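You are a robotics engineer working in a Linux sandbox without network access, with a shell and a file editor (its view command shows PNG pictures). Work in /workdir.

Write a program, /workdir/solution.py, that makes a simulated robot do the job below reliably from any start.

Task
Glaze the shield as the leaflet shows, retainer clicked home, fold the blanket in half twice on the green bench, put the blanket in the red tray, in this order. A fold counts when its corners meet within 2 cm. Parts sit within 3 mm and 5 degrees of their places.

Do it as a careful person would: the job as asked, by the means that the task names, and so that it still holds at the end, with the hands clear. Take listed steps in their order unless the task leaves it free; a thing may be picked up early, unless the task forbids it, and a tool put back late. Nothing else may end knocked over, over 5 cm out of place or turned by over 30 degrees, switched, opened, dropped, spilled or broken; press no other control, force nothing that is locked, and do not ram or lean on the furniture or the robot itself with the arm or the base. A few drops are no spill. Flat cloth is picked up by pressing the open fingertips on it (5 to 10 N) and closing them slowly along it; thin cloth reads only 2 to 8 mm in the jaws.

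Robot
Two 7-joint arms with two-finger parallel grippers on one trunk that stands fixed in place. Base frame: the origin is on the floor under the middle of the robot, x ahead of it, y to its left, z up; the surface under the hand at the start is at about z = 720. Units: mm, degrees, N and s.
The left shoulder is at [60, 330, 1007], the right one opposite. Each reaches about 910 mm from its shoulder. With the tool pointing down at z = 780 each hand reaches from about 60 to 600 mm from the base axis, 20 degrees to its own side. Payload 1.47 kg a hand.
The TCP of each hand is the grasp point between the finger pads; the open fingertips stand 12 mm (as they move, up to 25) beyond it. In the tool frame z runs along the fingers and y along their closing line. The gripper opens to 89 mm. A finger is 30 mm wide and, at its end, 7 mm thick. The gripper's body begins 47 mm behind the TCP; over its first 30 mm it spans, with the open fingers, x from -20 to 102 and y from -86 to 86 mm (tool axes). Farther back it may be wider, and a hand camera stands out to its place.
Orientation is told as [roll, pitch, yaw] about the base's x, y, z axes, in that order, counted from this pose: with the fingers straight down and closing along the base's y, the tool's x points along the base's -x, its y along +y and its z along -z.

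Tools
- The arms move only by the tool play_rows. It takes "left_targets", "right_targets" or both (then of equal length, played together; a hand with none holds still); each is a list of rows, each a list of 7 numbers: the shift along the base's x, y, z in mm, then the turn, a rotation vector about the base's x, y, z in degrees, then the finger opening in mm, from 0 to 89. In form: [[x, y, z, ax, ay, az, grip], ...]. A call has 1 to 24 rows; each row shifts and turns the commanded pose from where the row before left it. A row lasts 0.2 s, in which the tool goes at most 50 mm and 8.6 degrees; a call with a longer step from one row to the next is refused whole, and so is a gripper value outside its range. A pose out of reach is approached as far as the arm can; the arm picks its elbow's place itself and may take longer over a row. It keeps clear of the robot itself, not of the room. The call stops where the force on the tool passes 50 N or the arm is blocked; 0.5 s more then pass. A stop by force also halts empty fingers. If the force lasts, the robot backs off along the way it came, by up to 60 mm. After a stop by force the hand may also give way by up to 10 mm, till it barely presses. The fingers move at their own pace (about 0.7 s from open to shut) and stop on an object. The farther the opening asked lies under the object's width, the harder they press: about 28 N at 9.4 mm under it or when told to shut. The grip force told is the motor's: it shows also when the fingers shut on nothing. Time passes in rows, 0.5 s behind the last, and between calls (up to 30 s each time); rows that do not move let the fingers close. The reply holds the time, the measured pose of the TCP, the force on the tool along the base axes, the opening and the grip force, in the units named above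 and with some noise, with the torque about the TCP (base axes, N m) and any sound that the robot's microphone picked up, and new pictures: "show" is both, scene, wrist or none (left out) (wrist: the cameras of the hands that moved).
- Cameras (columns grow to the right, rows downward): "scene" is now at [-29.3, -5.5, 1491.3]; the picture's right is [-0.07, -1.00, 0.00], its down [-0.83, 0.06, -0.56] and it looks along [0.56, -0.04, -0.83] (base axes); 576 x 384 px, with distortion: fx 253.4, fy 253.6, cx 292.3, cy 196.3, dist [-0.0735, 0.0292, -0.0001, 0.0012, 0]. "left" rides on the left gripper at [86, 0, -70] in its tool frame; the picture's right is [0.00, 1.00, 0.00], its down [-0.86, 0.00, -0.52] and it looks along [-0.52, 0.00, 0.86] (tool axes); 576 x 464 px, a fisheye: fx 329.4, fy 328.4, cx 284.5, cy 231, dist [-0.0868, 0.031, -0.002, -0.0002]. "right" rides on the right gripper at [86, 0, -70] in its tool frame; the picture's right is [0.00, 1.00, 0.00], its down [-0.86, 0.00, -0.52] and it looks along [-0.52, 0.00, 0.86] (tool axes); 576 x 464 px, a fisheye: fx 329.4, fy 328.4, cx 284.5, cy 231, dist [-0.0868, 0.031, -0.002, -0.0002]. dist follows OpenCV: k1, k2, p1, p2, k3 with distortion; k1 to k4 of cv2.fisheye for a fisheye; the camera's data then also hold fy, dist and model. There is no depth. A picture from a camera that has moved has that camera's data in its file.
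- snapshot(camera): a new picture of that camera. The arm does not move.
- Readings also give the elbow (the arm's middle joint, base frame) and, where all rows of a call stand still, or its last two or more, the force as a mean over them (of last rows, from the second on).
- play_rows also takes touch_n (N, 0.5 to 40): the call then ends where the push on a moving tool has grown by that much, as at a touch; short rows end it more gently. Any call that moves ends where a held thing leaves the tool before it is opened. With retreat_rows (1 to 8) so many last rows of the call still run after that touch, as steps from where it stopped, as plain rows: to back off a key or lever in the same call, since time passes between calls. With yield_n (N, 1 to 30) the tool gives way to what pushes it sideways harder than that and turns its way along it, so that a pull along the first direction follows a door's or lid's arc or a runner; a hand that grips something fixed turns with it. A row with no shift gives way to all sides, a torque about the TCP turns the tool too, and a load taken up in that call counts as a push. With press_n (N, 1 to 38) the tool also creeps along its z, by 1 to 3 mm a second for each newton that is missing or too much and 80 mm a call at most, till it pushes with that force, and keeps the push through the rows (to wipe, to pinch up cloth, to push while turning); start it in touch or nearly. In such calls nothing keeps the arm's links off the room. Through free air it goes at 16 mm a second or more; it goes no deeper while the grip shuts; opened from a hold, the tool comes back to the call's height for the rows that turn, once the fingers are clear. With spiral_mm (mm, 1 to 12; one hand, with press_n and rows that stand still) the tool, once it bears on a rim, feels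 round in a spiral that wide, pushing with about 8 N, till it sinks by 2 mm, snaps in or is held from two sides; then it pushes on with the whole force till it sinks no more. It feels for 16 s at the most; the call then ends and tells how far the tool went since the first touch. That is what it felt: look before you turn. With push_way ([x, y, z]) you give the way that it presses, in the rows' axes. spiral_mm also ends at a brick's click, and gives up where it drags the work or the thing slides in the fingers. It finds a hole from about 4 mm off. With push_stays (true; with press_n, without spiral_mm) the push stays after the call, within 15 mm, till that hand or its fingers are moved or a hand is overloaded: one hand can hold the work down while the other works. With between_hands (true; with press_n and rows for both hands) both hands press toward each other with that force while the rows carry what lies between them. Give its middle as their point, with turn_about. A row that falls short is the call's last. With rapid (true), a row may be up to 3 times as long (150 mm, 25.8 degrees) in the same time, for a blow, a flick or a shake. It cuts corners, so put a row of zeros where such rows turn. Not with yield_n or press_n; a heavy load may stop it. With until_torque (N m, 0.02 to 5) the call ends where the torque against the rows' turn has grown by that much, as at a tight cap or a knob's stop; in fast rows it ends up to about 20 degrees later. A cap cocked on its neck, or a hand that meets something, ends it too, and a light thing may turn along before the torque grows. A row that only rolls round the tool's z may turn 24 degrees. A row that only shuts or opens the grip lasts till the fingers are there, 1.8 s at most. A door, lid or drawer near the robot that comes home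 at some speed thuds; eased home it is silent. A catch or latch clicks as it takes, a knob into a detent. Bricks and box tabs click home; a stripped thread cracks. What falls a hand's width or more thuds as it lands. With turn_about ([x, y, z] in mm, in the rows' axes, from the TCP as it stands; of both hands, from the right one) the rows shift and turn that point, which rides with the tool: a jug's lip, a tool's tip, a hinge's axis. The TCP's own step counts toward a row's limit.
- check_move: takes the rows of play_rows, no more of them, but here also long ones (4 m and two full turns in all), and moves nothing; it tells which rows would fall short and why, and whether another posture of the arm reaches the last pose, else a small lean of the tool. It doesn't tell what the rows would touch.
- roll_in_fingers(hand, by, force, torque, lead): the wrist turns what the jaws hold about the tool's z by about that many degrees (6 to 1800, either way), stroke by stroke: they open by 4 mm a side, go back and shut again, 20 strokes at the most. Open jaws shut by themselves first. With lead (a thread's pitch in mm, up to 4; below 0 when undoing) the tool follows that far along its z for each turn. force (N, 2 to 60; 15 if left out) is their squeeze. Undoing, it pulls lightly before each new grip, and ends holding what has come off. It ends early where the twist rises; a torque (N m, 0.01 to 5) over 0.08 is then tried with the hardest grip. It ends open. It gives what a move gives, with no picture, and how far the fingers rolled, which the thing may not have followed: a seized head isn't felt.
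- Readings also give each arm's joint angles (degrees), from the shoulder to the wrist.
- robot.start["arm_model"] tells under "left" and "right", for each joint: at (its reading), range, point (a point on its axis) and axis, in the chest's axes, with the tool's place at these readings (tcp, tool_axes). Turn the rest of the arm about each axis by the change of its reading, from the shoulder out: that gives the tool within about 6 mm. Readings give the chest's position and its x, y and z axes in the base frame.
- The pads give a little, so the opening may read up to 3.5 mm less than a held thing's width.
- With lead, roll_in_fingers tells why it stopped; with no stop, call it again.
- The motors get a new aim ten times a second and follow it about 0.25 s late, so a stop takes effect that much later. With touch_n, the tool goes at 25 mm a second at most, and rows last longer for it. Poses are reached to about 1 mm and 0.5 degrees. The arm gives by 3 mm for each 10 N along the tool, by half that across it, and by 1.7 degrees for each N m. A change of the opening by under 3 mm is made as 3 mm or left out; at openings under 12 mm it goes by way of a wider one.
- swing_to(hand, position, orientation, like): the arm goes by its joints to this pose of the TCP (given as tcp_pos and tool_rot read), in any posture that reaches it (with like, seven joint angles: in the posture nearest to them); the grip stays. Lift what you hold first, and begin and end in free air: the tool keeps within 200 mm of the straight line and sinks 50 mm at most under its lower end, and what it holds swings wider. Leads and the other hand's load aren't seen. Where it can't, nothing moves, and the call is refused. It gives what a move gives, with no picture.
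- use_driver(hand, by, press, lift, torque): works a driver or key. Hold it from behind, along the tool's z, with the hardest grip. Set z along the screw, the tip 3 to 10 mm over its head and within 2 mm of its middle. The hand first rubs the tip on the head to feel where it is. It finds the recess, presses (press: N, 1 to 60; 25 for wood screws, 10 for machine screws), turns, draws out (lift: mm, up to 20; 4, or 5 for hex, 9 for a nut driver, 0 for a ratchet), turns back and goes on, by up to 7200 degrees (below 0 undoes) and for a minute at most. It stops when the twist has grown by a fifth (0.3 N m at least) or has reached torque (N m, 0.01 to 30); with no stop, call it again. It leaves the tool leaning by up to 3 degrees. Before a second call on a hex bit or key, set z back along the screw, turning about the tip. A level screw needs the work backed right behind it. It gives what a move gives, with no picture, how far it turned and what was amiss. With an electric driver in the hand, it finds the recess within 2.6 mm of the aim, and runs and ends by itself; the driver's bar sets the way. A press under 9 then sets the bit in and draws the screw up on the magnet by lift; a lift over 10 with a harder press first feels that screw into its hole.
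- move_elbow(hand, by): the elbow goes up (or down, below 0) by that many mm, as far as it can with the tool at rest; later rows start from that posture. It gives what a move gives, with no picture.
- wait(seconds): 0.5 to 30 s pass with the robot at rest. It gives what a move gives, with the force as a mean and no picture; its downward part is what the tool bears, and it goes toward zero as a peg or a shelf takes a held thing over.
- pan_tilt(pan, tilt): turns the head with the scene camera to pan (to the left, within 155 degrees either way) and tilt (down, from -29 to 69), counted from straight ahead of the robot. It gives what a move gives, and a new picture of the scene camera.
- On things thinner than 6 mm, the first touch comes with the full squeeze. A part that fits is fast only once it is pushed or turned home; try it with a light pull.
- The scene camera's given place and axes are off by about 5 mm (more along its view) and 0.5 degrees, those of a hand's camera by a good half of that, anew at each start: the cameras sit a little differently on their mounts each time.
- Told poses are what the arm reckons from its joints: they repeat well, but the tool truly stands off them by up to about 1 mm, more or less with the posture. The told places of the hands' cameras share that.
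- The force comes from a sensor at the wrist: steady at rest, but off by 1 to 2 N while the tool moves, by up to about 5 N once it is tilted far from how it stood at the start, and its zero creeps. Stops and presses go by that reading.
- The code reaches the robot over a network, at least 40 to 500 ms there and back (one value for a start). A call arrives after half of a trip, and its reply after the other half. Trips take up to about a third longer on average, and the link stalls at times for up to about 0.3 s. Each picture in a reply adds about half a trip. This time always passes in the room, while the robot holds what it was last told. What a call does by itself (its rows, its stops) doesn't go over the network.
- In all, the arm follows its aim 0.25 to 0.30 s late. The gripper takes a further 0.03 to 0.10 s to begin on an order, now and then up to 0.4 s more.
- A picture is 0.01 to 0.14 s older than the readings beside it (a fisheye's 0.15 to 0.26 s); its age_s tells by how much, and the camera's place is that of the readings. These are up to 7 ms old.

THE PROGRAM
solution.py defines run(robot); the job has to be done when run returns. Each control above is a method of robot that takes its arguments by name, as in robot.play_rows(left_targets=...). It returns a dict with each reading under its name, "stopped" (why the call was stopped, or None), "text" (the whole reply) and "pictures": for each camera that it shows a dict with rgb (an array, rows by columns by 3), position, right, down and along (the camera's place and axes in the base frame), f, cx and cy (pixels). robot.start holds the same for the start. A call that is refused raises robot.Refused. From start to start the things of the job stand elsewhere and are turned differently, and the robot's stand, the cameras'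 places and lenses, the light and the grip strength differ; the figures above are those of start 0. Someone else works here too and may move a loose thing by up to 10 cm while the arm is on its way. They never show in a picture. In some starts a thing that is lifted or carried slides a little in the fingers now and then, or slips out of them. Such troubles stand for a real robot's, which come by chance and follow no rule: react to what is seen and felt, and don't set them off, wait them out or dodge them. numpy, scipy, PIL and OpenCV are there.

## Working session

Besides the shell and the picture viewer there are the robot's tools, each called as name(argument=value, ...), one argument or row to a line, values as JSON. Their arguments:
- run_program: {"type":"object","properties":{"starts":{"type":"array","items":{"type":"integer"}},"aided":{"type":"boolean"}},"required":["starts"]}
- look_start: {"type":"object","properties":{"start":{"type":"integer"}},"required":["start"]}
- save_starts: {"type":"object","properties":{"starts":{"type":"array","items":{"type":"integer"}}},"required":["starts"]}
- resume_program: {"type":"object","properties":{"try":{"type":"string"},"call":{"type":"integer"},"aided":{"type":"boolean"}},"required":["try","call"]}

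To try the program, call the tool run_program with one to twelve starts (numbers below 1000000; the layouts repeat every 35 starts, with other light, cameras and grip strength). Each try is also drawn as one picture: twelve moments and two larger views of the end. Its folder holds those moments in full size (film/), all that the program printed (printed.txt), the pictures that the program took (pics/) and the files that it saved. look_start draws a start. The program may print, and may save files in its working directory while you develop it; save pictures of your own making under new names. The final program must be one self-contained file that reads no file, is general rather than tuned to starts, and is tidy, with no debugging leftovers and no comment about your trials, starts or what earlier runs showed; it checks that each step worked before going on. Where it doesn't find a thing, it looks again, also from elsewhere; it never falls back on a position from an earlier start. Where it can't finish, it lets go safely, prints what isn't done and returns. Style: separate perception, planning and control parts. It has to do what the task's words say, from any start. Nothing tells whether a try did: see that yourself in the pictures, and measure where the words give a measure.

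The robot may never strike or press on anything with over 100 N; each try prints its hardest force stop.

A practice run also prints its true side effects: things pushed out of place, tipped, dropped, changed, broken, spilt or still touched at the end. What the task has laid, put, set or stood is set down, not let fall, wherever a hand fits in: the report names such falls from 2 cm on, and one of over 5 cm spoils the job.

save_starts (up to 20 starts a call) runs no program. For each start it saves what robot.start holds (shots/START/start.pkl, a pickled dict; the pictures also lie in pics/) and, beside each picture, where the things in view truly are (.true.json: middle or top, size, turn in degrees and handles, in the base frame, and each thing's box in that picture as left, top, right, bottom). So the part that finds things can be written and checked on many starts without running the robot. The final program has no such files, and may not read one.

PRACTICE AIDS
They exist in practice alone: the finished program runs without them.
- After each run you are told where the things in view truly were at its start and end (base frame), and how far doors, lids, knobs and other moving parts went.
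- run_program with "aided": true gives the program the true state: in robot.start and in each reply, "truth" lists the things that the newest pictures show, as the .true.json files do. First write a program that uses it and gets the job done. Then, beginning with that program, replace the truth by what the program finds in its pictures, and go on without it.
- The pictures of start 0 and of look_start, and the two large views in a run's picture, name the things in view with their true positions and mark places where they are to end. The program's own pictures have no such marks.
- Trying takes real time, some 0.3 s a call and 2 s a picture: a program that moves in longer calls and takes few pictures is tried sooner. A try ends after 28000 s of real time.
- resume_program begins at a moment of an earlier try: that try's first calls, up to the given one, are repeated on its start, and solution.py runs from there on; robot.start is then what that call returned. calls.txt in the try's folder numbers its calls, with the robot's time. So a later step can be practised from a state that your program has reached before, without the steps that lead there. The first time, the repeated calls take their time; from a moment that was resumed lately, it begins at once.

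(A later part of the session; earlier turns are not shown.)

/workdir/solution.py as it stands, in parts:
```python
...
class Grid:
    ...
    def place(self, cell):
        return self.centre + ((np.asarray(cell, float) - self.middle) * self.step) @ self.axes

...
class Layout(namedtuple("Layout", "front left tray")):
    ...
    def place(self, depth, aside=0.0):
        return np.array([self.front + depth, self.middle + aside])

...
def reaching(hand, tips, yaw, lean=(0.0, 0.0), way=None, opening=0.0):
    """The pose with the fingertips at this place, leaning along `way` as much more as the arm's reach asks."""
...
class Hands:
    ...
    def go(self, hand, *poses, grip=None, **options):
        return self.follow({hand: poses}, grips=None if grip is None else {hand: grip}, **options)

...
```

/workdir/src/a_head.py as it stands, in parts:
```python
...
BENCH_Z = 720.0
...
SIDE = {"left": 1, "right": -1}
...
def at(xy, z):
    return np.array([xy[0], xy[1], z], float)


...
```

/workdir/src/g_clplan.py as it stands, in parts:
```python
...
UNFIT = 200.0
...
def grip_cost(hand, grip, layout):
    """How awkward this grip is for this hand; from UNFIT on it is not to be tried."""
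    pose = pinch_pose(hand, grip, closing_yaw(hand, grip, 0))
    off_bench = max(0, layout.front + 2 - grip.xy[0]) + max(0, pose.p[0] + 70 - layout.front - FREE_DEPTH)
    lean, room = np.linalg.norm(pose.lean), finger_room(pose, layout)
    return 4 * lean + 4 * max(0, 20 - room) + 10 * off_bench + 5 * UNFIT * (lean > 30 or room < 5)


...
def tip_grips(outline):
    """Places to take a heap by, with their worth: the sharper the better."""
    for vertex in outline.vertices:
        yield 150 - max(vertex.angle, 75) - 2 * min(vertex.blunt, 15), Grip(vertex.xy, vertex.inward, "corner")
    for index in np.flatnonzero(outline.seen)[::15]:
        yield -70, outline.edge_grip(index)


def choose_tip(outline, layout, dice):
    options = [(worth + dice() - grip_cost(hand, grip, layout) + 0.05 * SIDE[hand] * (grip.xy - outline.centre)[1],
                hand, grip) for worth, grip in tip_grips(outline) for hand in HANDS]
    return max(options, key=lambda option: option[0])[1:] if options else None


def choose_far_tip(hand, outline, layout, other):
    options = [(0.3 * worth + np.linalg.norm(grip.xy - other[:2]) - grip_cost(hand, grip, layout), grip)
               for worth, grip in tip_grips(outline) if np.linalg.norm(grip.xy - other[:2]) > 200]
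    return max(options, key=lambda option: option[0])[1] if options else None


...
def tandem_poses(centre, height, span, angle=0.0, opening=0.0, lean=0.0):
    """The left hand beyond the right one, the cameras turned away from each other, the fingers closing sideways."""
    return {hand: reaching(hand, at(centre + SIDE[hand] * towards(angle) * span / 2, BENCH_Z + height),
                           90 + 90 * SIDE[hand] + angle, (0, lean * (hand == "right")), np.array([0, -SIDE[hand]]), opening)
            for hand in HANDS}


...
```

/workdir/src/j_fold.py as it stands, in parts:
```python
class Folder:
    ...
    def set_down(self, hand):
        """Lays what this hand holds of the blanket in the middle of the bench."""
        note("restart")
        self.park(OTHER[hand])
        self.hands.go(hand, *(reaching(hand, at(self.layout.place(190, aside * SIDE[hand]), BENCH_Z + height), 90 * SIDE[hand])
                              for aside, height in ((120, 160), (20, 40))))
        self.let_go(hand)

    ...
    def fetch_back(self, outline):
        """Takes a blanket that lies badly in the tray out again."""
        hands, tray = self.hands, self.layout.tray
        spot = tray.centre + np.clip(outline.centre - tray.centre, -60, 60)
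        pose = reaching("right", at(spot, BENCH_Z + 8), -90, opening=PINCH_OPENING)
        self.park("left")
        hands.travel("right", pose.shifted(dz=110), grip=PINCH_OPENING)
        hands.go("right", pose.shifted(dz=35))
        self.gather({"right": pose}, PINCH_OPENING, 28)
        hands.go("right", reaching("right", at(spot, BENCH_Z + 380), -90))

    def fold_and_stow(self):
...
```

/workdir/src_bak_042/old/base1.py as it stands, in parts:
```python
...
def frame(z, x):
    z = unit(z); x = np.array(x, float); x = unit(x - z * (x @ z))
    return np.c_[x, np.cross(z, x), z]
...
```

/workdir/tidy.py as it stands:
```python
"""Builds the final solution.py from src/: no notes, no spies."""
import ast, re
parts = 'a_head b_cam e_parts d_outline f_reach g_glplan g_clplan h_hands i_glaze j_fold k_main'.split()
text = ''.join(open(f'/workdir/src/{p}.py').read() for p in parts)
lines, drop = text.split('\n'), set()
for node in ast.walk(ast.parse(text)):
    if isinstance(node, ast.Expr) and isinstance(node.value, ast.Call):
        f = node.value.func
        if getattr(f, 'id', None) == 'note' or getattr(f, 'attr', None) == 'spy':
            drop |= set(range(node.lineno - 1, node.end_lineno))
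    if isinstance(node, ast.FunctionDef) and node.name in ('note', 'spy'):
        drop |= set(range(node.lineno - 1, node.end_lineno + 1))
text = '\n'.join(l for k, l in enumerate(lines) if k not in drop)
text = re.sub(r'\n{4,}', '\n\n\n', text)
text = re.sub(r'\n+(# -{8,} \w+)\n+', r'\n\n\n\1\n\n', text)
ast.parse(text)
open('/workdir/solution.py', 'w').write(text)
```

View /tmp/s.png

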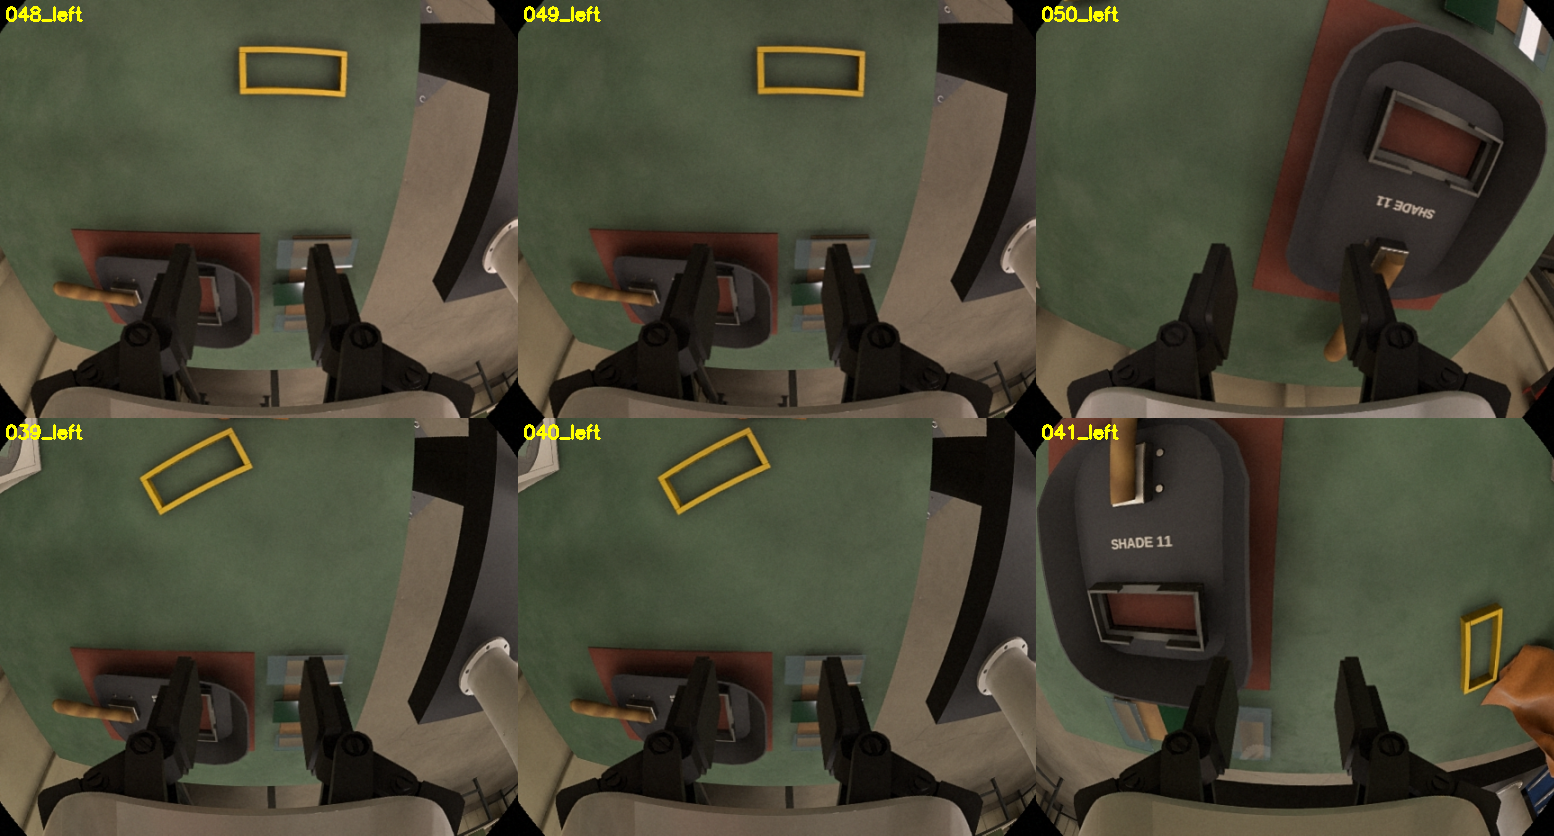

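```bash
cd /workdir; python3 - <<'E'
p='src/j_fold.py'; s=open(p).read()
a='''        hands.go("right", reaching("right", at(spot, BENCH_Z + 380), -90))
'''
assert a in s
s=s.replace(a,'''        way = spot, self.layout.place(190, 60)
        hands.go("right", *(reaching("right", at(place, BENCH_Z + 400), -90) for place in way))
        self.set_down("right")
''')
s=s.replace('"""Takes a blanket that lies badly in the tray out again."""','"""Takes a blanket that lies badly in the tray back to the bench."""')
a='''        self.hands.go(hand, *(reaching(hand, at(self.layout.place(190, aside * SIDE[hand]), BENCH_Z + height), 90 * SIDE[hand])
                              for aside, height in ((120, 160), (20, 40))))
'''
assert a in s
s=s.replace(a,'''        way = [(self.layout.place(190, aside * SIDE[hand]), height) for aside, height in ((120, 160), (20, 40))]
        self.hands.go(hand, *(reaching(hand, at(place, BENCH_Z + height), 90 * SIDE[hand]) for place, height in way))
''')
open(p,'w').write(s)
p='src/g_clplan.py'; s=open(p).read()
a='''               for worth, grip in tip_grips(outline) if np.linalg.norm(grip.xy - other[:2]) > 200]
'''
assert a in s
s=s.replace(a,'''               for worth, grip in tip_grips(outline)
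               if np.linalg.norm(grip.xy - other[:2]) > 200 and grip_cost(hand, grip, layout) < 5 * UNFIT]
''')
a='''                           90 + 90 * SIDE[hand] + angle, (0, lean * (hand == "right")), np.array([0, -SIDE[hand]]), opening)
'''
assert a in s
s=s.replace(a,'''                           90 + 90 * SIDE[hand] + angle, (0, lean * (hand == "right")),
                           np.array([0, -SIDE[hand]]), opening)
''')
open(p,'w').write(s)
p='src/a_head.py'; s=open(p).read()
if not s.startswith('"""'):
    s='''"""Glazes the hand shield, folds the blanket in half twice and lays it in the red tray.

Perception turns the hand cameras' pictures into boxes and outlines, planning turns these into poses, and control
moves the hands and checks each step by the jaws' opening, by touch, by sound or in a new picture.
Lengths are in mm, angles in degrees and places in the base frame.
"""
'''+s
open(p,'w').write(s)
p='tidy.py'; s=open(p).read()
s=s.replace("node.name in ('note', 'spy')","node.name in ('note', 'spy', 'force')")
open(p,'w').write(s)
E
python3 tidy.py; awk 'length>120{print FILENAME":"FNR": "length": "$0}' solution.py; grep -n "force(\|note(\|spy(\|open(\|^# " solution.py; cat my/mock.py | head -70
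```

```text
26:# ---------------------------------------------------------------- geometry
116:# -------------------------------------------------------------- perception
227:# Each pattern is a list of rectangular bands: inner and outer distance from the part's edge, and weight.
601:# ---------------------------------------------------------------- planning
970:# ----------------------------------------------------------------- control
1686:    def lay_open(self, end):
1747:                self.lay_open(end)
"""crude mock robot for catching python errors: python3 mock.py [start]"""
import sys, os, numpy as np, cv2, json, importlib.util, pickle
from scipy.spatial.transform import Rotation as Ro
START=int(sys.argv[1]) if len(sys.argv)>1 else 0
d='/tmp/mock_start%d'%START; os.system('rm -rf %s; mkdir -p %s'%(d,d)); os.chdir(d)
sp=importlib.util.spec_from_file_location('s','/workdir/solution.py'); m=importlib.util.module_from_spec(sp); sp.loader.exec_module(m)
st=pickle.load(open('/workdir/shots/0/start.pkl','rb'))
S=np.array([[656,315],[756,465],[706,265]][START%3],float)
class Refused(Exception): pass
def rect(c,yaw,l,w,z): return m.Box.level(m.at(c,z),yaw,(l,w,0)).point(np.array([[1,1,0],[-1,1,0],[-1,-1,0],[1,-1,0]])*[l/2,w/2,0])
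class R:
    Refused=Refused
    def __init__(s):
        s.log=[]; s.t=0; s.P={h:m.Pose(st[h+'_tcp_pos'],0) for h in m.HANDS}; s.g={h:89. for h in m.HANDS}; s.w=dict(s.g); s.held={}
        B=lambda k,o,z,y:[k,m.Box.level(m.at(S+o,z),y,m.PART_SIZE[k])]
        s.parts=[B('cover',(-271,-95),733,5),B('cover',(-271,75),733,-7),B('filter',(-271,-10),733.5,0),B('retainer',(-230,-200),726.5,40)]
        x0=S[0]-361; yc=S[1]-355; s.o=np.array([x0,yc])
        s.shapes=[np.array(p,float)+s.o for p in ([(170,-90),(260,-130),(400,-60),(330,110),(200,80)],[(380,-200),(130,0),(380,210)],[(15,-195),(405,-195),(405,195),(15,195)])]
        s.cloth=s.shapes.pop(0); s.two=False; s.stage=0
        s.start=s.reply(['left','right','scene'])
    def pic(s,c):
        d={k:v for k,v in st['pictures'][c].items()}
        if c!='scene':
            A=s.P[c].axes; d['position']=s.P[c].p+A@[86,0,-70]; d['right']=A@[0,1,0]; d['down']=A@[-.856,0,-.517]; d['along']=A@[-.517,0,.856]
        v=m.View(d); im=np.zeros(v.rgb.shape,np.uint8); im[:]=(120,105,88)
        def poly(P,col,a=1):
            Q=np.concatenate([np.linspace(p,q,30) for p,q in zip(P,np.roll(P,-1,0))]); uv=v.project(Q)
            o=im.copy(); cv2.fillPoly(o,[np.round(np.clip(uv,-2000,2000)*16).astype(np.int32)],col,cv2.LINE_AA,4); im[:]=im*(1-a)+o*a
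        poly(rect(S+(-11,-335),0,700,1200,720),(85,97,71)); poly(rect(S,0,380,230,722),(100,55,42)); poly(rect(S,0,362,205,745),(45,43,40))
        poly(rect(S+(-99,0),90,115,57,744),(115,108,95)); poly(rect(S+(-99,0),90,109,51,744),(95,50,38))
        poly(rect(S+(-271,-10),0,70,200,726),(150,105,65)); poly(rect(S+(-96,-725),0,270,270,724),(140,45,32)); poly(rect(S+(-96,-725),0,270,270,755),(140,45,32))
        poly(np.array([[S[0]+70,S[1]-781,720],[S[0]+70,S[1]-361,720],[S[0]+150,S[1]-361,985],[S[0]+150,S[1]-781,985]]),(200,195,180))
        cl=s.cloth
        if s.two and min(s.P[h].p[2] for h in m.HANDS)>1000:
            a,b=s.P['left'].p,s.P['right'].p; poly(np.array([a,b,b-[0,0,340],a-[0,0,340]]),(160,95,47))
        else:
            poly(np.c_[cl,np.full(len(cl),722.)],(160,95,47))
        for k,b in sorted(s.parts,key=lambda p:p[1].centre[2]):
            q=np.array([[1,1,1],[-1,1,1],[-1,-1,1],[1,-1,1]])*b.size/2
            if k=='retainer':
                for z in np.linspace(-1,1,6):
                    for c_,hs in (((0,21.5),(54,3.5)),((0,-21.5),(54,3.5)),((50.5,0),(3.5,25)),((-50.5,0),(3.5,25))): poly(b.point(np.array([[1,1,0],[-1,1,0],[-1,-1,0],[1,-1,0]])*[*hs,0]+[*c_,6.5*z]),(200,160,55))
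            else: poly(b.point(q),(28,55,32) if k=='filter' else (115,130,135),1 if k=='filter' else .6)
        d['rgb']=im; return d
    def reply(s,cams=(),stopped=None):
        r=dict(time_s=s.t,stopped=stopped,text='',heard='snap' if s.t>60 else None,pictures={c:s.pic(c) for c in cams},sound='click')
        for h in m.HANDS:
            P=s.P[h]; r[h+'_tcp_pos']=P.p.round(1).tolist(); r[h+'_tool_rot']=Ro.from_matrix(P.axes@m.TOOL_DOWN).as_euler('xyz',degrees=True).round(1).tolist()
            q7=m.SIDE[h]*(P.yaw-m.middle_yaw(h,P.p))
            if abs(q7)>176 and s.t>0: print('q7',h,round(q7),s.t)
            if not m.within_reach(h,P.shifted(*(-12*m.unit(P.p-m.shoulder(h))))): print('reach',h,P.p,s.t)
            r[h+'_joint angles']=[0]*6+[q7]; r[h+'_force']=[0,0,0]; r[h+'_ft_torque']=[0,0,0]; r[h+'_grip_width']=s.w[h]; r[h+'_gripper_force']=0
        r['truth']=[dict(name=k+' lens',centre=b.centre.tolist(),yaw=0,tilt=0) for k,b in s.parts]+[dict(name='lens retainer',centre=s.parts[3][1].centre.tolist(),yaw=40,tilt=0),dict(name='blanket tray',top=[S[0]-96,S[1]-725,724]),dict(name='blanket',own_corners=[[0,0,0]]*4,lies_open=0,corners=[],top_z=0,centre=[*s.cloth.mean(0),0])]
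        return r
    def play_rows(s,left_targets=None,right_targets=None,show=None,rapid=False,touch_n=None,press_n=None,**k):
        T={h:t for h,t in (('left',left_targets),('right',right_targets)) if t is not None}; stop=None
        assert len({len(t) for t in T.values()})==1
        for h,rows in T.items():
            assert 1<=len(rows)<=24,len(rows)
            for r in rows:
                assert np.linalg.norm(r[:3])<=(150 if rapid else 50) and np.linalg.norm(r[3:6])<=(25.8 if rapid else 8.6) and 0<=r[6]<=89,r
                P=s.P[h]; s.P[h]=P=m.Pose.of(P.p+r[:3],m.turn(r[3:6])@P.axes,P.yaw); tip=P.p+P.axes[:,2]*m.tip_reach(s.w[h])
                if h in s.held and s.held[h]!='cloth': s.held[h][0][1]=m.in_room(P,s.held[h][1])
                if r[6]<s.g[h] and h not in s.held and tip[2]<760:
                    for p in s.parts:
                        if r[6]<50 and s.g[h]>=50 and np.linalg.norm(p[1].centre-tip)<10: s.held[h]=(p,m.in_tool(P,p[1]))
                    if r[6]<3 and (press_n or s.stage>=5 and tip[2]<728): s.held[h]='cloth'; s.two=len(s.held)==2
                if r[6]>s.g[h] and h in s.held and r[6]>(50 if s.held[h]!='cloth' else 5):
                    if s.held.pop(h)=='cloth' and (s.two or s.stage>=5):
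                        s.stage+=1; s.two=False
```

```bash
cd /workdir; time python3 my/mock.py 0 2>&1 | tail -8; grep -n -B2 -A6 "^class Trouble\|^class Folder\|^class Box" solution.py | head -70; sed -n '/^class Folder/,/def find_layout/p' solution.py; tail -75 solution.py
```

```text
cut: log.txt: No such file or directory
Not done: folding the blanket and laying it in the tray (the blanket could not be folded neatly in time)
time 2431.699999999982
20-
21-
22:class Trouble(Exception):
23-    """A step that did not work and cannot be put right."""
24-
25-
26-# ---------------------------------------------------------------- geometry
27-
28-def unit(v):
--
84-
85-
86:class Box(namedtuple("Box", "centre axes size")):
87-    """A rigid part: its middle, its axes as columns (along, across, up) and its measures."""
88-
89-    @classmethod
90-    def level(cls, centre, yaw, size):
91-        return cls(np.array(centre, float), turn([0, 0, yaw]), np.array(size, float))
92-
--
1404-
1405-
1406:class Folder:
1407-    """Spreads the blanket, folds it twice and lays it in the tray.
1408-
1409-    The cloth bends more readily along one diagonal. `slant` is the side whose near corner is thought to curl for
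1410-    that reason; it changes when the blanket is turned over, and two plies are pinched best a little to that side.
1411-    """
1412-
class Folder:
    """Spreads the blanket, folds it twice and lays it in the tray.

    The cloth bends more readily along one diagonal. `slant` is the side whose near corner is thought to curl for
    that reason; it changes when the blanket is turned over, and two plies are pinched best a little to that side.
    """

    PATIENCE = 2400.0

    def __init__(self, hands):
        self.hands, self.layout, self.slant = hands, None, 1
        self.random = np.random.default_rng(0)

    def mind_time(self, needed=0.0):
        if self.hands.reply["time_s"] + needed > self.PATIENCE:
            raise Trouble("the blanket could not be folded neatly in time")

    def holding(self, *hands):
        return all(0.9 < self.hands.width(hand) < 25 and self.hands.grip[hand] < 1 for hand in hands or HANDS)

    def overview(self, place, hand=None, height=455.0):
        """A picture from high above the bench; if no hand is named, by the calibrated left camera where it reaches."""
        if hand is None:
            hand, place = ("left", (place[0], max(place[1], 30))) if place[1] > -100 else ("right", place)
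            if self.layout is not None:
                self.park(OTHER[hand])
        place = at(np.add(place, (86, 0)), BENCH_Z + height)
        yaw = SIDE[hand] * max(0, SIDE[hand] * bearing(hand, place) + 20)
        return self.hands.travel(hand, reaching(hand, place, yaw), grip=PINCH_OPENING, look=True)

    def find_layout(self):
        hands.go("right", *path[3:], step=22)
        self.let_go("right", opening=34)
        return True

    def stowed(self):
        """The outline of what lies in and around the tray."""
        self.locate_tray()
        view = self.hands.view("right")
        return Outline(view, Grid(self.layout.tray.centre, 240, 1.25), self.layout, BENCH_Z + 8)

    def fetch_back(self, outline):
        """Takes a blanket that lies badly in the tray back to the bench."""
        hands, tray = self.hands, self.layout.tray
        spot = tray.centre + np.clip(outline.centre - tray.centre, -60, 60)
        pose = reaching("right", at(spot, BENCH_Z + 8), -90, opening=PINCH_OPENING)
        self.park("left")
        hands.travel("right", pose.shifted(dz=110), grip=PINCH_OPENING)
        hands.go("right", pose.shifted(dz=35))
        self.gather({"right": pose}, PINCH_OPENING, 28)
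        way = spot, self.layout.place(190, 60)
        hands.go("right", *(reaching("right", at(place, BENCH_Z + 400), -90) for place in way))
        self.set_down("right")

    def fold_and_stow(self):
        for attempt in itertools.count():
            slack = 5.8 + 0.8 * attempt
            if not self.free_hands():
                self.find_layout()
            strip = self.first_fold(self.flatten()) and folded_patch(self.survey(30, 380), BLANKET, slack + 1)
            packet = strip and self.second_fold(strip) and folded_patch(self.survey(60, 380), BLANKET / 2, slack)
            if packet and self.stow(packet):
                outline = self.stowed()
                if not outline.found:
                    continue
                inside = max(self.layout.outside_tray(point) for point in outline.rim) < 0
                if inside and folded_patch(outline, BLANKET / 2, slack + 1):
                    return
                self.mind_time(300)
                if self.layout.outside_tray(outline.centre) < 0:
                    self.fetch_back(outline)


def raise_hands(hands):
    """Brings both hands high above their own sides, the elbows up."""
    for hand, pose in (("right", Pose([380, -400, 1100], -90)), ("left", Pose([440, 420, 1080], 180))):
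        try:
            hands.swing(hand, pose)
        except hands.robot.Refused:
            hands.hurry(hand, pose)


def let_go_safely(hands):
    """Sets down whatever a hand still holds and lifts both hands clear."""
    for hand in HANDS:
        if hands.width(hand) > hands.grip[hand] + 0.9:
            hands.go(hand, hands.pose(hand).with_z(BENCH_Z + 26), step=10, touch_n=4)
            hands.set_grip({hand: min(max(hands.width(hand) + 10, PINCH_OPENING), 89)}, rate=10)
        pose = hands.pose(hand)
        hands.go(hand, pose.with_z(max(pose.p[2], BENCH_Z + 220)), step=25)


def run(robot):
    hands = Hands(robot)
    steps = [("glazing the shield", Glazier(hands).glaze),
             ("folding the blanket and laying it in the tray", Folder(hands).fold_and_stow)]
    for index, (_, step) in enumerate(steps):
        try:
            raise_hands(hands)
            step()
        except (Trouble, robot.Refused) as trouble:
            print(f"Not done: {'; '.join(name for name, _ in steps[index:])} ({trouble})")
            break
    else:
        print("The shield is glazed and the folded blanket lies in the tray.")
    let_go_safely(hands)
real	0m47.651s
user	0m44.806s
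sys	0m0.707s
```

```bash
cd /workdir; cp solution.py final_A.py; cp -r src src_bak_044
```

```text
(no output)
```

run_program(
  starts=[211,212,213,214,215,216,217,218,219,220,221,222],
)

```text
start 211: the program ran to its end; ended at 2553 s after 1020 calls; force stops 0; side effects: none; picture: runs/044_start211/film.png
truly, at the start (base frame, mm): cover lens middle [433.0, 214.0, 733.0], turned 7.0 degrees; cover lens middle [437.0, 389.0, 733.0], turned -3.0 degrees; filter lens middle [435.0, 305.0, 733.0], turned 0.0 degrees; lens retainer middle [488.0, 112.0, 726.0], turned -4.0 degrees; blanket middle [554.0, -91.0, 741.0], its own corners [[569.0, -9.0, 721.0], [670.0, -113.0, 721.0], [469.0, -205.0, 721.0], [435.0, -8.0, 722.0]], 27% lying open; green bench top [695.0, -20.0, 720.0], turned -90.0 degrees; blanket tray top [610.0, -410.0, 724.0], turned -90.0 degrees; hand shield middle [706.0, 315.0, 744.0], turned -90.0 degrees; red tray middle [610.0, -410.0, 737.0], turned -90.0 degrees
truly, at the end (base frame, mm): cover lens middle [605.0, 311.0, 739.0], turned -89.0 degrees; filter lens middle [605.0, 311.0, 736.0], turned -89.0 degrees; lens retainer middle [605.0, 311.0, 747.0], turned -89.0 degrees; blanket middle [461.0, -35.0, 724.0], its own corners [[376.0, 152.0, 726.0], [389.0, 135.0, 722.0], [360.0, -213.0, 721.0], [367.0, -217.0, 721.0]], 47% lying open; green bench top [695.0, -20.0, 720.0], turned -90.0 degrees; blanket tray top [610.0, -411.0, 724.0], turned -90.0 degrees; hand shield middle [704.0, 313.0, 744.0], turned -89.0 degrees; red tray middle [610.0, -411.0, 737.0], turned -90.0 degrees; leaflet middle [892.0, -392.0, 853.0], turned -91.0 degrees
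Not done: folding the blanket and laying it in the tray (the blanket could not be folded neatly in time)

start 212: the program ran to its end; ended at 612 s after 261 calls; force stops 0; side effects: none; picture: runs/044_start212/film.png
truly, at the start (base frame, mm): cover lens middle [441.0, 328.0, 733.0], turned -1.0 degrees; cover lens middle [437.0, 484.0, 733.0], turned -4.0 degrees; filter lens middle [444.0, 402.0, 733.0], turned 4.0 degrees; lens retainer middle [491.0, 211.0, 726.0], turned 3.0 degrees; blanket middle [612.0, -17.0, 739.0], its own corners [[651.0, 52.0, 721.0], [747.0, -47.0, 721.0], [519.0, -110.0, 721.0], [543.0, 121.0, 722.0]], 33% lying open; green bench top [695.0, 80.0, 720.0], turned -90.0 degrees; blanket tray top [610.0, -310.0, 724.0], turned -90.0 degrees; hand shield middle [706.0, 415.0, 744.0], turned -90.0 degrees
truly, at the end (base frame, mm): cover lens middle [606.0, 412.0, 739.0], turned -89.0 degrees; filter lens middle [606.0, 412.0, 736.0], turned -89.0 degrees; lens retainer middle [605.0, 412.0, 747.0], turned 91.0 degrees; blanket middle [615.0, -312.0, 727.0], its own corners [[705.0, -414.0, 727.0], [702.0, -412.0, 726.0], [706.0, -403.0, 725.0], [701.0, -405.0, 738.0]], 26% lying open; green bench top [695.0, 80.0, 720.0], turned -90.0 degrees; blanket tray top [610.0, -310.0, 724.0], turned -90.0 degrees; hand shield middle [704.0, 413.0, 744.0], turned -89.0 degrees; red tray middle [610.0, -310.0, 737.0], turned -90.0 degrees; leaflet middle [868.0, -282.0, 853.0], turned -92.0 degrees
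The shield is glazed and the folded blanket lies in the tray.

start 213: the program ran to its end; ended at 2449 s after 1068 calls; force stops 0; side effects: none; picture: runs/044_start213/film.png
truly, at the start (base frame, mm): cover lens middle [397.0, 322.0, 733.0], turned 0.0 degrees; cover lens middle [378.0, 491.0, 733.0], turned -3.0 degrees; filter lens middle [385.0, 405.0, 733.0], turned 0.0 degrees; lens retainer middle [469.0, 208.0, 726.0], turned -16.0 degrees; blanket middle [582.0, -11.0, 739.0], its own corners [[601.0, 52.0, 721.0], [700.0, -44.0, 724.0], [485.0, -77.0, 721.0], [461.0, 114.0, 721.0]], 32% lying open; green bench top [645.0, 80.0, 720.0], turned -90.0 degrees; blanket tray top [560.0, -310.0, 724.0], turned -90.0 degrees; hand shield middle [656.0, 415.0, 744.0], turned -90.0 degrees
truly, at the end (base frame, mm): cover lens middle [554.0, 411.0, 739.0], turned -89.0 degrees; filter lens middle [555.0, 411.0, 736.0], turned -89.0 degrees; lens retainer middle [554.0, 411.0, 747.0], turned -89.0 degrees; blanket middle [501.0, 45.0, 725.0], its own corners [[385.0, 122.0, 727.0], [418.0, 132.0, 721.0], [419.0, 149.0, 723.0], [418.0, 144.0, 724.0]], 28% lying open; green bench top [645.0, 80.0, 720.0], turned -90.0 degrees; blanket tray top [560.0, -310.0, 724.0], turned -90.0 degrees; hand shield middle [653.0, 413.0, 744.0], turned -89.0 degrees; red tray middle [560.0, -310.0, 737.0], turned -90.0 degrees; leaflet middle [852.0, -173.0, 853.0], turned -85.0 degrees
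Not done: folding the blanket and laying it in the tray (the blanket could not be folded neatly in time)

start 214: the program ran to its end; ended at 2097 s after 828 calls; force stops 1, the hardest at 50 N; side effects: none; picture: runs/044_start214/film.png
truly, at the start (base frame, mm): cover lens middle [387.0, 315.0, 733.0], turned 0.0 degrees; cover lens middle [385.0, 490.0, 733.0], turned 0.0 degrees; filter lens middle [380.0, 410.0, 733.0], turned 6.0 degrees; lens retainer middle [453.0, 227.0, 726.0], turned -166.0 degrees; blanket middle [548.0, -16.0, 741.0], its own corners [[566.0, 42.0, 721.0], [659.0, -49.0, 726.0], [458.0, -101.0, 721.0], [420.0, 114.0, 722.0]], 33% lying open; green bench top [645.0, 80.0, 720.0], turned -90.0 degrees; blanket tray top [560.0, -310.0, 724.0], turned -90.0 degrees; red tray middle [560.0, -310.0, 737.0], turned -90.0 degrees; hand shield middle [656.0, 415.0, 744.0], turned -90.0 degrees
truly, at the end (base frame, mm): cover lens middle [555.0, 412.0, 739.0], turned -89.0 degrees; filter lens middle [555.0, 411.0, 736.0], turned -89.0 degrees; lens retainer middle [554.0, 412.0, 747.0], turned 91.0 degrees; blanket middle [569.0, -310.0, 728.0], its own corners [[652.0, -405.0, 746.0], [649.0, -410.0, 742.0], [659.0, -409.0, 725.0], [658.0, -400.0, 725.0]], 26% lying open; green bench top [645.0, 80.0, 720.0], turned -90.0 degrees; blanket tray top [560.0, -310.0, 724.0], turned -90.0 degrees; hand shield middle [653.0, 413.0, 744.0], turned -89.0 degrees; red tray middle [560.0, -310.0, 737.0], turned -90.0 degrees; leaflet middle [878.0, -260.0, 853.0], turned -92.0 degrees
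The shield is glazed and the folded blanket lies in the tray.

start 215: the program ran to its end; ended at 2268 s after 846 calls; force stops 1, the hardest at 50 N; side effects: none; picture: runs/044_start215/film.png
truly, at the start (base frame, mm): cover lens middle [390.0, 226.0, 733.0], turned 1.0 degrees; cover lens middle [379.0, 388.0, 733.0], turned 8.0 degrees; filter lens middle [390.0, 299.0, 733.0], turned -3.0 degrees; lens retainer middle [560.0, 156.0, 726.0], turned 0.0 degrees; blanket middle [512.0, -114.0, 742.0], its own corners [[534.0, -62.0, 721.0], [631.0, -139.0, 721.0], [426.0, -201.0, 721.0], [432.0, -4.0, 721.0]], 25% lying open; green bench top [645.0, -20.0, 720.0], turned -90.0 degrees; blanket tray top [560.0, -410.0, 724.0], turned -90.0 degrees; hand shield middle [656.0, 315.0, 744.0], turned -90.0 degrees; red tray middle [560.0, -410.0, 737.0], turned -90.0 degrees
truly, at the end (base frame, mm): cover lens middle [555.0, 312.0, 739.0], turned -89.0 degrees; filter lens middle [556.0, 312.0, 736.0], turned -89.0 degrees; lens retainer middle [555.0, 312.0, 747.0], turned -89.0 degrees; blanket middle [566.0, -408.0, 728.0], its own corners [[665.0, -497.0, 725.0], [654.0, -502.0, 731.0], [658.0, -508.0, 734.0], [655.0, -501.0, 735.0]], 25% lying open; green bench top [645.0, -20.0, 720.0], turned -90.0 degrees; blanket tray top [560.0, -410.0, 724.0], turned -90.0 degrees; hand shield middle [654.0, 313.0, 744.0], turned -89.0 degrees; red tray middle [560.0, -410.0, 737.0], turned -90.0 degrees; leaflet middle [831.0, -294.0, 853.0], turned -95.0 degrees
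The shield is glazed and the folded blanket lies in the tray.

start 216: the program ran to its end; ended at 2119 s after 871 calls; force stops 0; side effects: none; picture: runs/044_start216/film.png
truly, at the start (base frame, mm): cover lens middle [385.0, 270.0, 733.0], turned 0.0 degrees; cover lens middle [376.0, 445.0, 733.0], turned 9.0 degrees; filter lens middle [389.0, 351.0, 733.0], turned 7.0 degrees; lens retainer middle [341.0, -7.0, 726.0], turned 102.0 degrees; blanket middle [607.0, -4.0, 742.0], its own corners [[641.0, 69.0, 721.0], [724.0, -49.0, 721.0], [550.0, -109.0, 721.0], [536.0, 102.0, 721.0]], 24% lying open; green bench top [645.0, 30.0, 720.0], turned -90.0 degrees; blanket tray top [560.0, -360.0, 724.0], turned -90.0 degrees; hand shield middle [656.0, 365.0, 744.0], turned -90.0 degrees; red tray middle [560.0, -360.0, 737.0], turned -90.0 degrees
truly, at the end (base frame, mm): cover lens middle [555.0, 361.0, 739.0], turned -89.0 degrees; filter lens middle [555.0, 361.0, 736.0], turned -89.0 degrees; lens retainer middle [555.0, 361.0, 747.0], turned 91.0 degrees; blanket middle [565.0, -355.0, 728.0], its own corners [[652.0, -456.0, 729.0], [655.0, -452.0, 730.0], [656.0, -451.0, 744.0], [658.0, -438.0, 725.0]], 25% lying open; green bench top [645.0, 30.0, 720.0], turned -90.0 degrees; blanket tray top [560.0, -360.0, 724.0], turned -90.0 degrees; hand shield middle [654.0, 363.0, 744.0], turned -89.0 degrees; red tray middle [560.0, -360.0, 737.0], turned -90.0 degrees; leaflet middle [863.0, -323.0, 853.0], turned -87.0 degrees
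The shield is glazed and the folded blanket lies in the tray.

start 217: the program ran to its end; ended at 856 s after 327 calls; force stops 0; side effects: none; picture: runs/044_start217/film.png
truly, at the start (base frame, mm): cover lens middle [435.0, 220.0, 733.0], turned 0.0 degrees; cover lens middle [437.0, 395.0, 733.0], turned -5.0 degrees; filter lens middle [426.0, 313.0, 733.0], turned 1.0 degrees; lens retainer middle [428.0, 126.0, 726.0], turned -36.0 degrees; blanket middle [541.0, -101.0, 737.0], its own corners [[570.0, -38.0, 721.0], [660.0, -133.0, 721.0], [426.0, -156.0, 721.0], [463.0, 32.0, 722.0]], 31% lying open; green bench top [695.0, -20.0, 720.0], turned -90.0 degrees; blanket tray top [610.0, -410.0, 724.0], turned -90.0 degrees; hand shield middle [706.0, 315.0, 744.0], turned -90.0 degrees; red tray middle [610.0, -410.0, 737.0], turned -90.0 degrees
truly, at the end (base frame, mm): cover lens middle [604.0, 311.0, 739.0], turned -89.0 degrees; filter lens middle [605.0, 312.0, 736.0], turned -89.0 degrees; lens retainer middle [604.0, 311.0, 747.0], turned -89.0 degrees; blanket middle [611.0, -407.0, 730.0], its own corners [[698.0, -509.0, 725.0], [680.0, -499.0, 725.0], [700.0, -498.0, 732.0], [692.0, -509.0, 728.0]], 25% lying open; green bench top [695.0, -20.0, 720.0], turned -90.0 degrees; blanket tray top [610.0, -410.0, 724.0], turned -90.0 degrees; hand shield middle [703.0, 313.0, 744.0], turned -89.0 degrees; red tray middle [610.0, -410.0, 737.0], turned -90.0 degrees; leaflet middle [935.0, -362.0, 853.0], turned -92.0 degrees
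The shield is glazed and the folded blanket lies in the tray.

start 218: the program ran to its end; ended at 556 s after 240 calls; force stops 0; side effects: none; picture: runs/044_start218/film.png
truly, at the start (base frame, mm): cover lens middle [485.0, 270.0, 733.0], turned 0.0 degrees; cover lens middle [488.0, 443.0, 733.0], turned 0.0 degrees; filter lens middle [488.0, 348.0, 733.0], turned 3.0 degrees; lens retainer middle [495.0, 165.0, 726.0], turned 4.0 degrees; blanket middle [649.0, -25.0, 738.0], its own corners [[675.0, 23.0, 721.0], [769.0, -68.0, 725.0], [571.0, -74.0, 721.0], [516.0, 112.0, 721.0]], 34% lying open; green bench top [745.0, 30.0, 720.0], turned -90.0 degrees; blanket tray top [660.0, -360.0, 724.0], turned -90.0 degrees; hand shield middle [756.0, 365.0, 744.0], turned -90.0 degrees
truly, at the end (base frame, mm): cover lens middle [655.0, 362.0, 739.0], turned -89.0 degrees; filter lens middle [656.0, 361.0, 736.0], turned -89.0 degrees; lens retainer middle [655.0, 361.0, 747.0], turned -89.0 degrees; blanket middle [665.0, -352.0, 728.0], its own corners [[762.0, -440.0, 725.0], [757.0, -447.0, 725.0], [752.0, -457.0, 728.0], [753.0, -451.0, 731.0]], 26% lying open; green bench top [745.0, 30.0, 720.0], turned -90.0 degrees; blanket tray top [660.0, -360.0, 724.0], turned -90.0 degrees; hand shield middle [754.0, 363.0, 744.0], turned -89.0 degrees; red tray middle [660.0, -360.0, 737.0], turned -90.0 degrees; leaflet middle [951.0, -266.0, 853.0], turned -96.0 degrees
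The shield is glazed and the folded blanket lies in the tray.

start 219: the program ran to its end; ended at 590 s after 236 calls; force stops 0; side effects: none; picture: runs/044_start219/film.png
truly, at the start (base frame, mm): cover lens middle [477.0, 271.0, 733.0], turned -3.0 degrees; cover lens middle [477.0, 445.0, 733.0], turned 0.0 degrees; filter lens middle [483.0, 358.0, 733.0], turned 3.0 degrees; lens retainer middle [496.0, 159.0, 726.0], turned -8.0 degrees; blanket middle [637.0, -27.0, 740.0], its own corners [[658.0, 48.0, 721.0], [754.0, -53.0, 721.0], [529.0, -105.0, 721.0], [545.0, 89.0, 722.0]], 29% lying open; green bench top [745.0, 30.0, 720.0], turned -90.0 degrees; blanket tray top [660.0, -360.0, 724.0], turned -90.0 degrees; hand shield middle [756.0, 365.0, 744.0], turned -90.0 degrees
truly, at the end (base frame, mm): cover lens middle [654.0, 361.0, 739.0], turned -89.0 degrees; filter lens middle [654.0, 361.0, 736.0], turned -89.0 degrees; lens retainer middle [654.0, 362.0, 747.0], turned -89.0 degrees; blanket middle [666.0, -357.0, 728.0], its own corners [[756.0, -457.0, 726.0], [757.0, -445.0, 731.0], [764.0, -445.0, 725.0], [759.0, -453.0, 725.0]], 25% lying open; green bench top [745.0, 30.0, 720.0], turned -90.0 degrees; blanket tray top [660.0, -360.0, 724.0], turned -90.0 degrees; hand shield middle [753.0, 363.0, 744.0], turned -89.0 degrees; red tray middle [660.0, -360.0, 737.0], turned -90.0 degrees; leaflet middle [940.0, -350.0, 853.0], turned -91.0 degrees
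The shield is glazed and the folded blanket lies in the tray.

start 220: the program ran to its end; ended at 629 s after 238 calls; force stops 0; side effects: none; picture: runs/044_start220/film.png
truly, at the start (base frame, mm): cover lens middle [378.0, 319.0, 733.0], turned -13.0 degrees; cover lens middle [380.0, 490.0, 733.0], turned 14.0 degrees; filter lens middle [392.0, 407.0, 733.0], turned 4.0 degrees; lens retainer middle [427.0, 229.0, 726.0], turned -1.0 degrees; blanket middle [518.0, -18.0, 742.0], its own corners [[548.0, 44.0, 721.0], [640.0, -63.0, 721.0], [426.0, -76.0, 721.0], [472.0, 95.0, 721.0]], 25% lying open; green bench top [645.0, 80.0, 720.0], turned -90.0 degrees; blanket tray top [560.0, -310.0, 724.0], turned -90.0 degrees; hand shield middle [656.0, 415.0, 744.0], turned -90.0 degrees; red tray middle [560.0, -310.0, 737.0], turned -90.0 degrees; leaflet middle [853.0, -288.0, 853.0], turned -91.0 degrees
truly, at the end (base frame, mm): cover lens middle [556.0, 410.0, 739.0], turned -88.0 degrees; filter lens middle [556.0, 410.0, 736.0], turned -88.0 degrees; lens retainer middle [556.0, 410.0, 747.0], turned -88.0 degrees; blanket middle [563.0, -305.0, 728.0], its own corners [[655.0, -396.0, 725.0], [656.0, -400.0, 734.0], [655.0, -407.0, 729.0], [649.0, -403.0, 727.0]], 26% lying open; green bench top [645.0, 80.0, 720.0], turned -90.0 degrees; blanket tray top [560.0, -310.0, 724.0], turned -90.0 degrees; hand shield middle [655.0, 413.0, 744.0], turned -88.0 degrees; red tray middle [560.0, -310.0, 737.0], turned -90.0 degrees; leaflet middle [853.0, -288.0, 853.0], turned -91.0 degrees
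The shield is glazed and the folded blanket lies in the tray.

start 221: the program ran to its end; ended at 580 s after 239 calls; force stops 1, the hardest at 50 N; side effects: none; picture: runs/044_start221/film.png
truly, at the start (base frame, mm): cover lens middle [482.0, 223.0, 733.0], turned 1.0 degrees; cover lens middle [480.0, 384.0, 733.0], turned -5.0 degrees; filter lens middle [488.0, 312.0, 733.0], turned -3.0 degrees; lens retainer middle [522.0, 122.0, 726.0], turned 37.0 degrees; blanket middle [724.0, -97.0, 740.0], its own corners [[745.0, -25.0, 721.0], [839.0, -127.0, 721.0], [608.0, -160.0, 721.0], [659.0, 23.0, 722.0]], 27% lying open; green bench top [745.0, -20.0, 720.0], turned -90.0 degrees; blanket tray top [660.0, -410.0, 724.0], turned -90.0 degrees; hand shield middle [756.0, 315.0, 744.0], turned -90.0 degrees
truly, at the end (base frame, mm): cover lens middle [654.0, 309.0, 739.0], turned -88.0 degrees; filter lens middle [655.0, 309.0, 736.0], turned -89.0 degrees; lens retainer middle [654.0, 310.0, 747.0], turned -89.0 degrees; blanket middle [666.0, -406.0, 727.0], its own corners [[755.0, -508.0, 729.0], [754.0, -497.0, 731.0], [758.0, -496.0, 725.0], [754.0, -505.0, 727.0]], 26% lying open; green bench top [745.0, -20.0, 720.0], turned -90.0 degrees; blanket tray top [660.0, -410.0, 724.0], turned -90.0 degrees; hand shield middle [753.0, 312.0, 744.0], turned -89.0 degrees; red tray middle [660.0, -410.0, 737.0], turned -90.0 degrees; leaflet middle [944.0, -394.0, 853.0], turned -95.0 degrees
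The shield is glazed and the folded blanket lies in the tray.

start 222: the program ran to its end; ended at 2181 s after 935 calls; force stops 0; side effects: none; picture: runs/044_start222/film.png
truly, at the start (base frame, mm): cover lens middle [392.0, 213.0, 733.0], turned -1.0 degrees; cover lens middle [388.0, 391.0, 733.0], turned 3.0 degrees; filter lens middle [391.0, 310.0, 733.0], turned 6.0 degrees; lens retainer middle [483.0, 94.0, 726.0], turned 2.0 degrees; blanket middle [543.0, -93.0, 740.0], its own corners [[599.0, -3.0, 721.0], [661.0, -141.0, 723.0], [472.0, -123.0, 734.0], [501.0, 52.0, 721.0]], 30% lying open; green bench top [645.0, -20.0, 720.0], turned -90.0 degrees; blanket tray top [560.0, -410.0, 724.0], turned -90.0 degrees; hand shield middle [656.0, 315.0, 744.0], turned -90.0 degrees; red tray middle [560.0, -410.0, 737.0], turned -90.0 degrees
truly, at the end (base frame, mm): cover lens middle [553.0, 316.0, 739.0], turned -85.0 degrees; filter lens middle [553.0, 316.0, 736.0], turned -85.0 degrees; lens retainer middle [553.0, 316.0, 747.0], turned -85.0 degrees; blanket middle [562.0, -407.0, 728.0], its own corners [[655.0, -498.0, 725.0], [650.0, -491.0, 736.0], [655.0, -504.0, 737.0], [654.0, -502.0, 733.0]], 26% lying open; green bench top [645.0, -20.0, 720.0], turned -90.0 degrees; blanket tray top [560.0, -410.0, 724.0], turned -90.0 degrees; hand shield middle [651.0, 325.0, 744.0], turned -85.0 degrees; red tray middle [560.0, -410.0, 737.0], turned -90.0 degrees; leaflet middle [846.0, -396.0, 853.0], turned -85.0 degrees
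The shield is glazed and the folded blanket lies in the tray.
```

```bash
cd /workdir; ls runs/044_start211 | head; ls runs/044_start211/pics | head -8; ls runs/044_start211/pics | wc -l; sed -n '200,260p' runs/044_start211/calls.txt | cut -c1-260; cat my/lib2.py | head -40
```

```text
calls.txt
film
film.png
pics
printed.txt
solution.py
000_left.json
000_left.png
000_right.json
000_right.png
000_scene.json
000_scene.png
004_left.json
004_left.png
332
200 507.5 s play_rows
201 509.3 s play_rows
202 511.0 s play_rows
203 512.7 s play_rows
204 515.0 s play_rows
205 516.7 s play_rows
206 518.2 s play_rows
207 519.6 s play_rows
208 521.1 s play_rows
209 523.0 s play_rows
210 524.6 s play_rows
211 531.5 s play_rows
212 532.7 s play_rows
213 538.8 s play_rows
214 540.6 s play_rows
215 546.5 s play_rows
216 549.0 s play_rows
217 551.1 s play_rows
218 552.4 s move_elbow
219 554.9 s play_rows
220 560.5 s play_rows
221 561.5 s play_rows
222 562.5 s move_elbow
223 564.1 s play_rows
224 565.1 s move_elbow
225 568.0 s play_rows
226 569.6 s play_rows
227 571.1 s play_rows
228 574.9 s swing_to
229 575.8 s play_rows
230 578.2 s play_rows
231 580.3 s play_rows
232 582.7 s play_rows
233 584.7 s play_rows
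234 586.4 s play_rows
235 589.0 s play_rows
236 590.2 s play_rows
237 595.3 s play_rows
238 597.5 s play_rows
239 600.0 s play_rows
240 601.8 s play_rows
241 603.4 s play_rows
242 610.4 s play_rows
243 611.5 s play_rows
244 614.6 s play_rows
245 617.4 s play_rows
246 622.6 s play_rows
247 624.1 s play_rows
248 626.4 s play_rows
249 629.7 s play_rows
250 632.5 s play_rows
251 634.4 s play_rows
252 636.0 s play_rows
253 638.6 s play_rows
254 639.8 s play_rows
255 641.3 s play_rows
256 642.6 s play_rows
257 644.2 s play_rows
258 645.9 s play_rows
259 647.6 s play_rows
260 649.9 s play_rows
import sys, json, numpy as np, cv2, glob, os
SRC='/workdir/src/'
exec(''.join(open(SRC+f+'.py').read() for f in 'a_head b_cam e_parts d_outline f_reach g_glplan g_clplan'.split()))
np.set_printoptions(precision=2, suppress=True, linewidth=200)
def load(path):
    d=json.load(open(path[:-4]+'.json')); d['rgb']=cv2.imread(path)[...,::-1].copy(); v=View(d); v.truth=d.get('truth') or []; v.reading=d.get('reading'); return v
def show_edges(v,kind,bench,box,scope=1,zoom=3,like=None):
    like=likeness(v.rgb,kind,bench) if like is None else like
    marks,normals,seen,good=find_edges(v,like,box,kind,scope)
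    px=v.project(box.point(marks)); lo=np.maximum(px.min(0)-40,0).astype(int); hi=np.minimum(px.max(0)+40,v.rgb.shape[1::-1]).astype(int)
    out=[]
    for im in (v.rgb[...,::-1].astype(np.uint8),np.dstack([like*255]*3).astype(np.uint8)):
        c=cv2.resize(im[lo[1]:hi[1],lo[0]:hi[0]],None,fx=zoom,fy=zoom,interpolation=cv2.INTER_CUBIC)
        for p,s,g in zip(px,seen,good):
            cv2.circle(c,tuple(((p-lo+.5)*zoom).astype(int)),1,(255,0,255),-1)
            cv2.circle(c,tuple(((s-lo+.5)*zoom).astype(int)),2,(0,255,0) if g else (0,0,255),1)
        out.append(c)
    return np.hstack(out)
```

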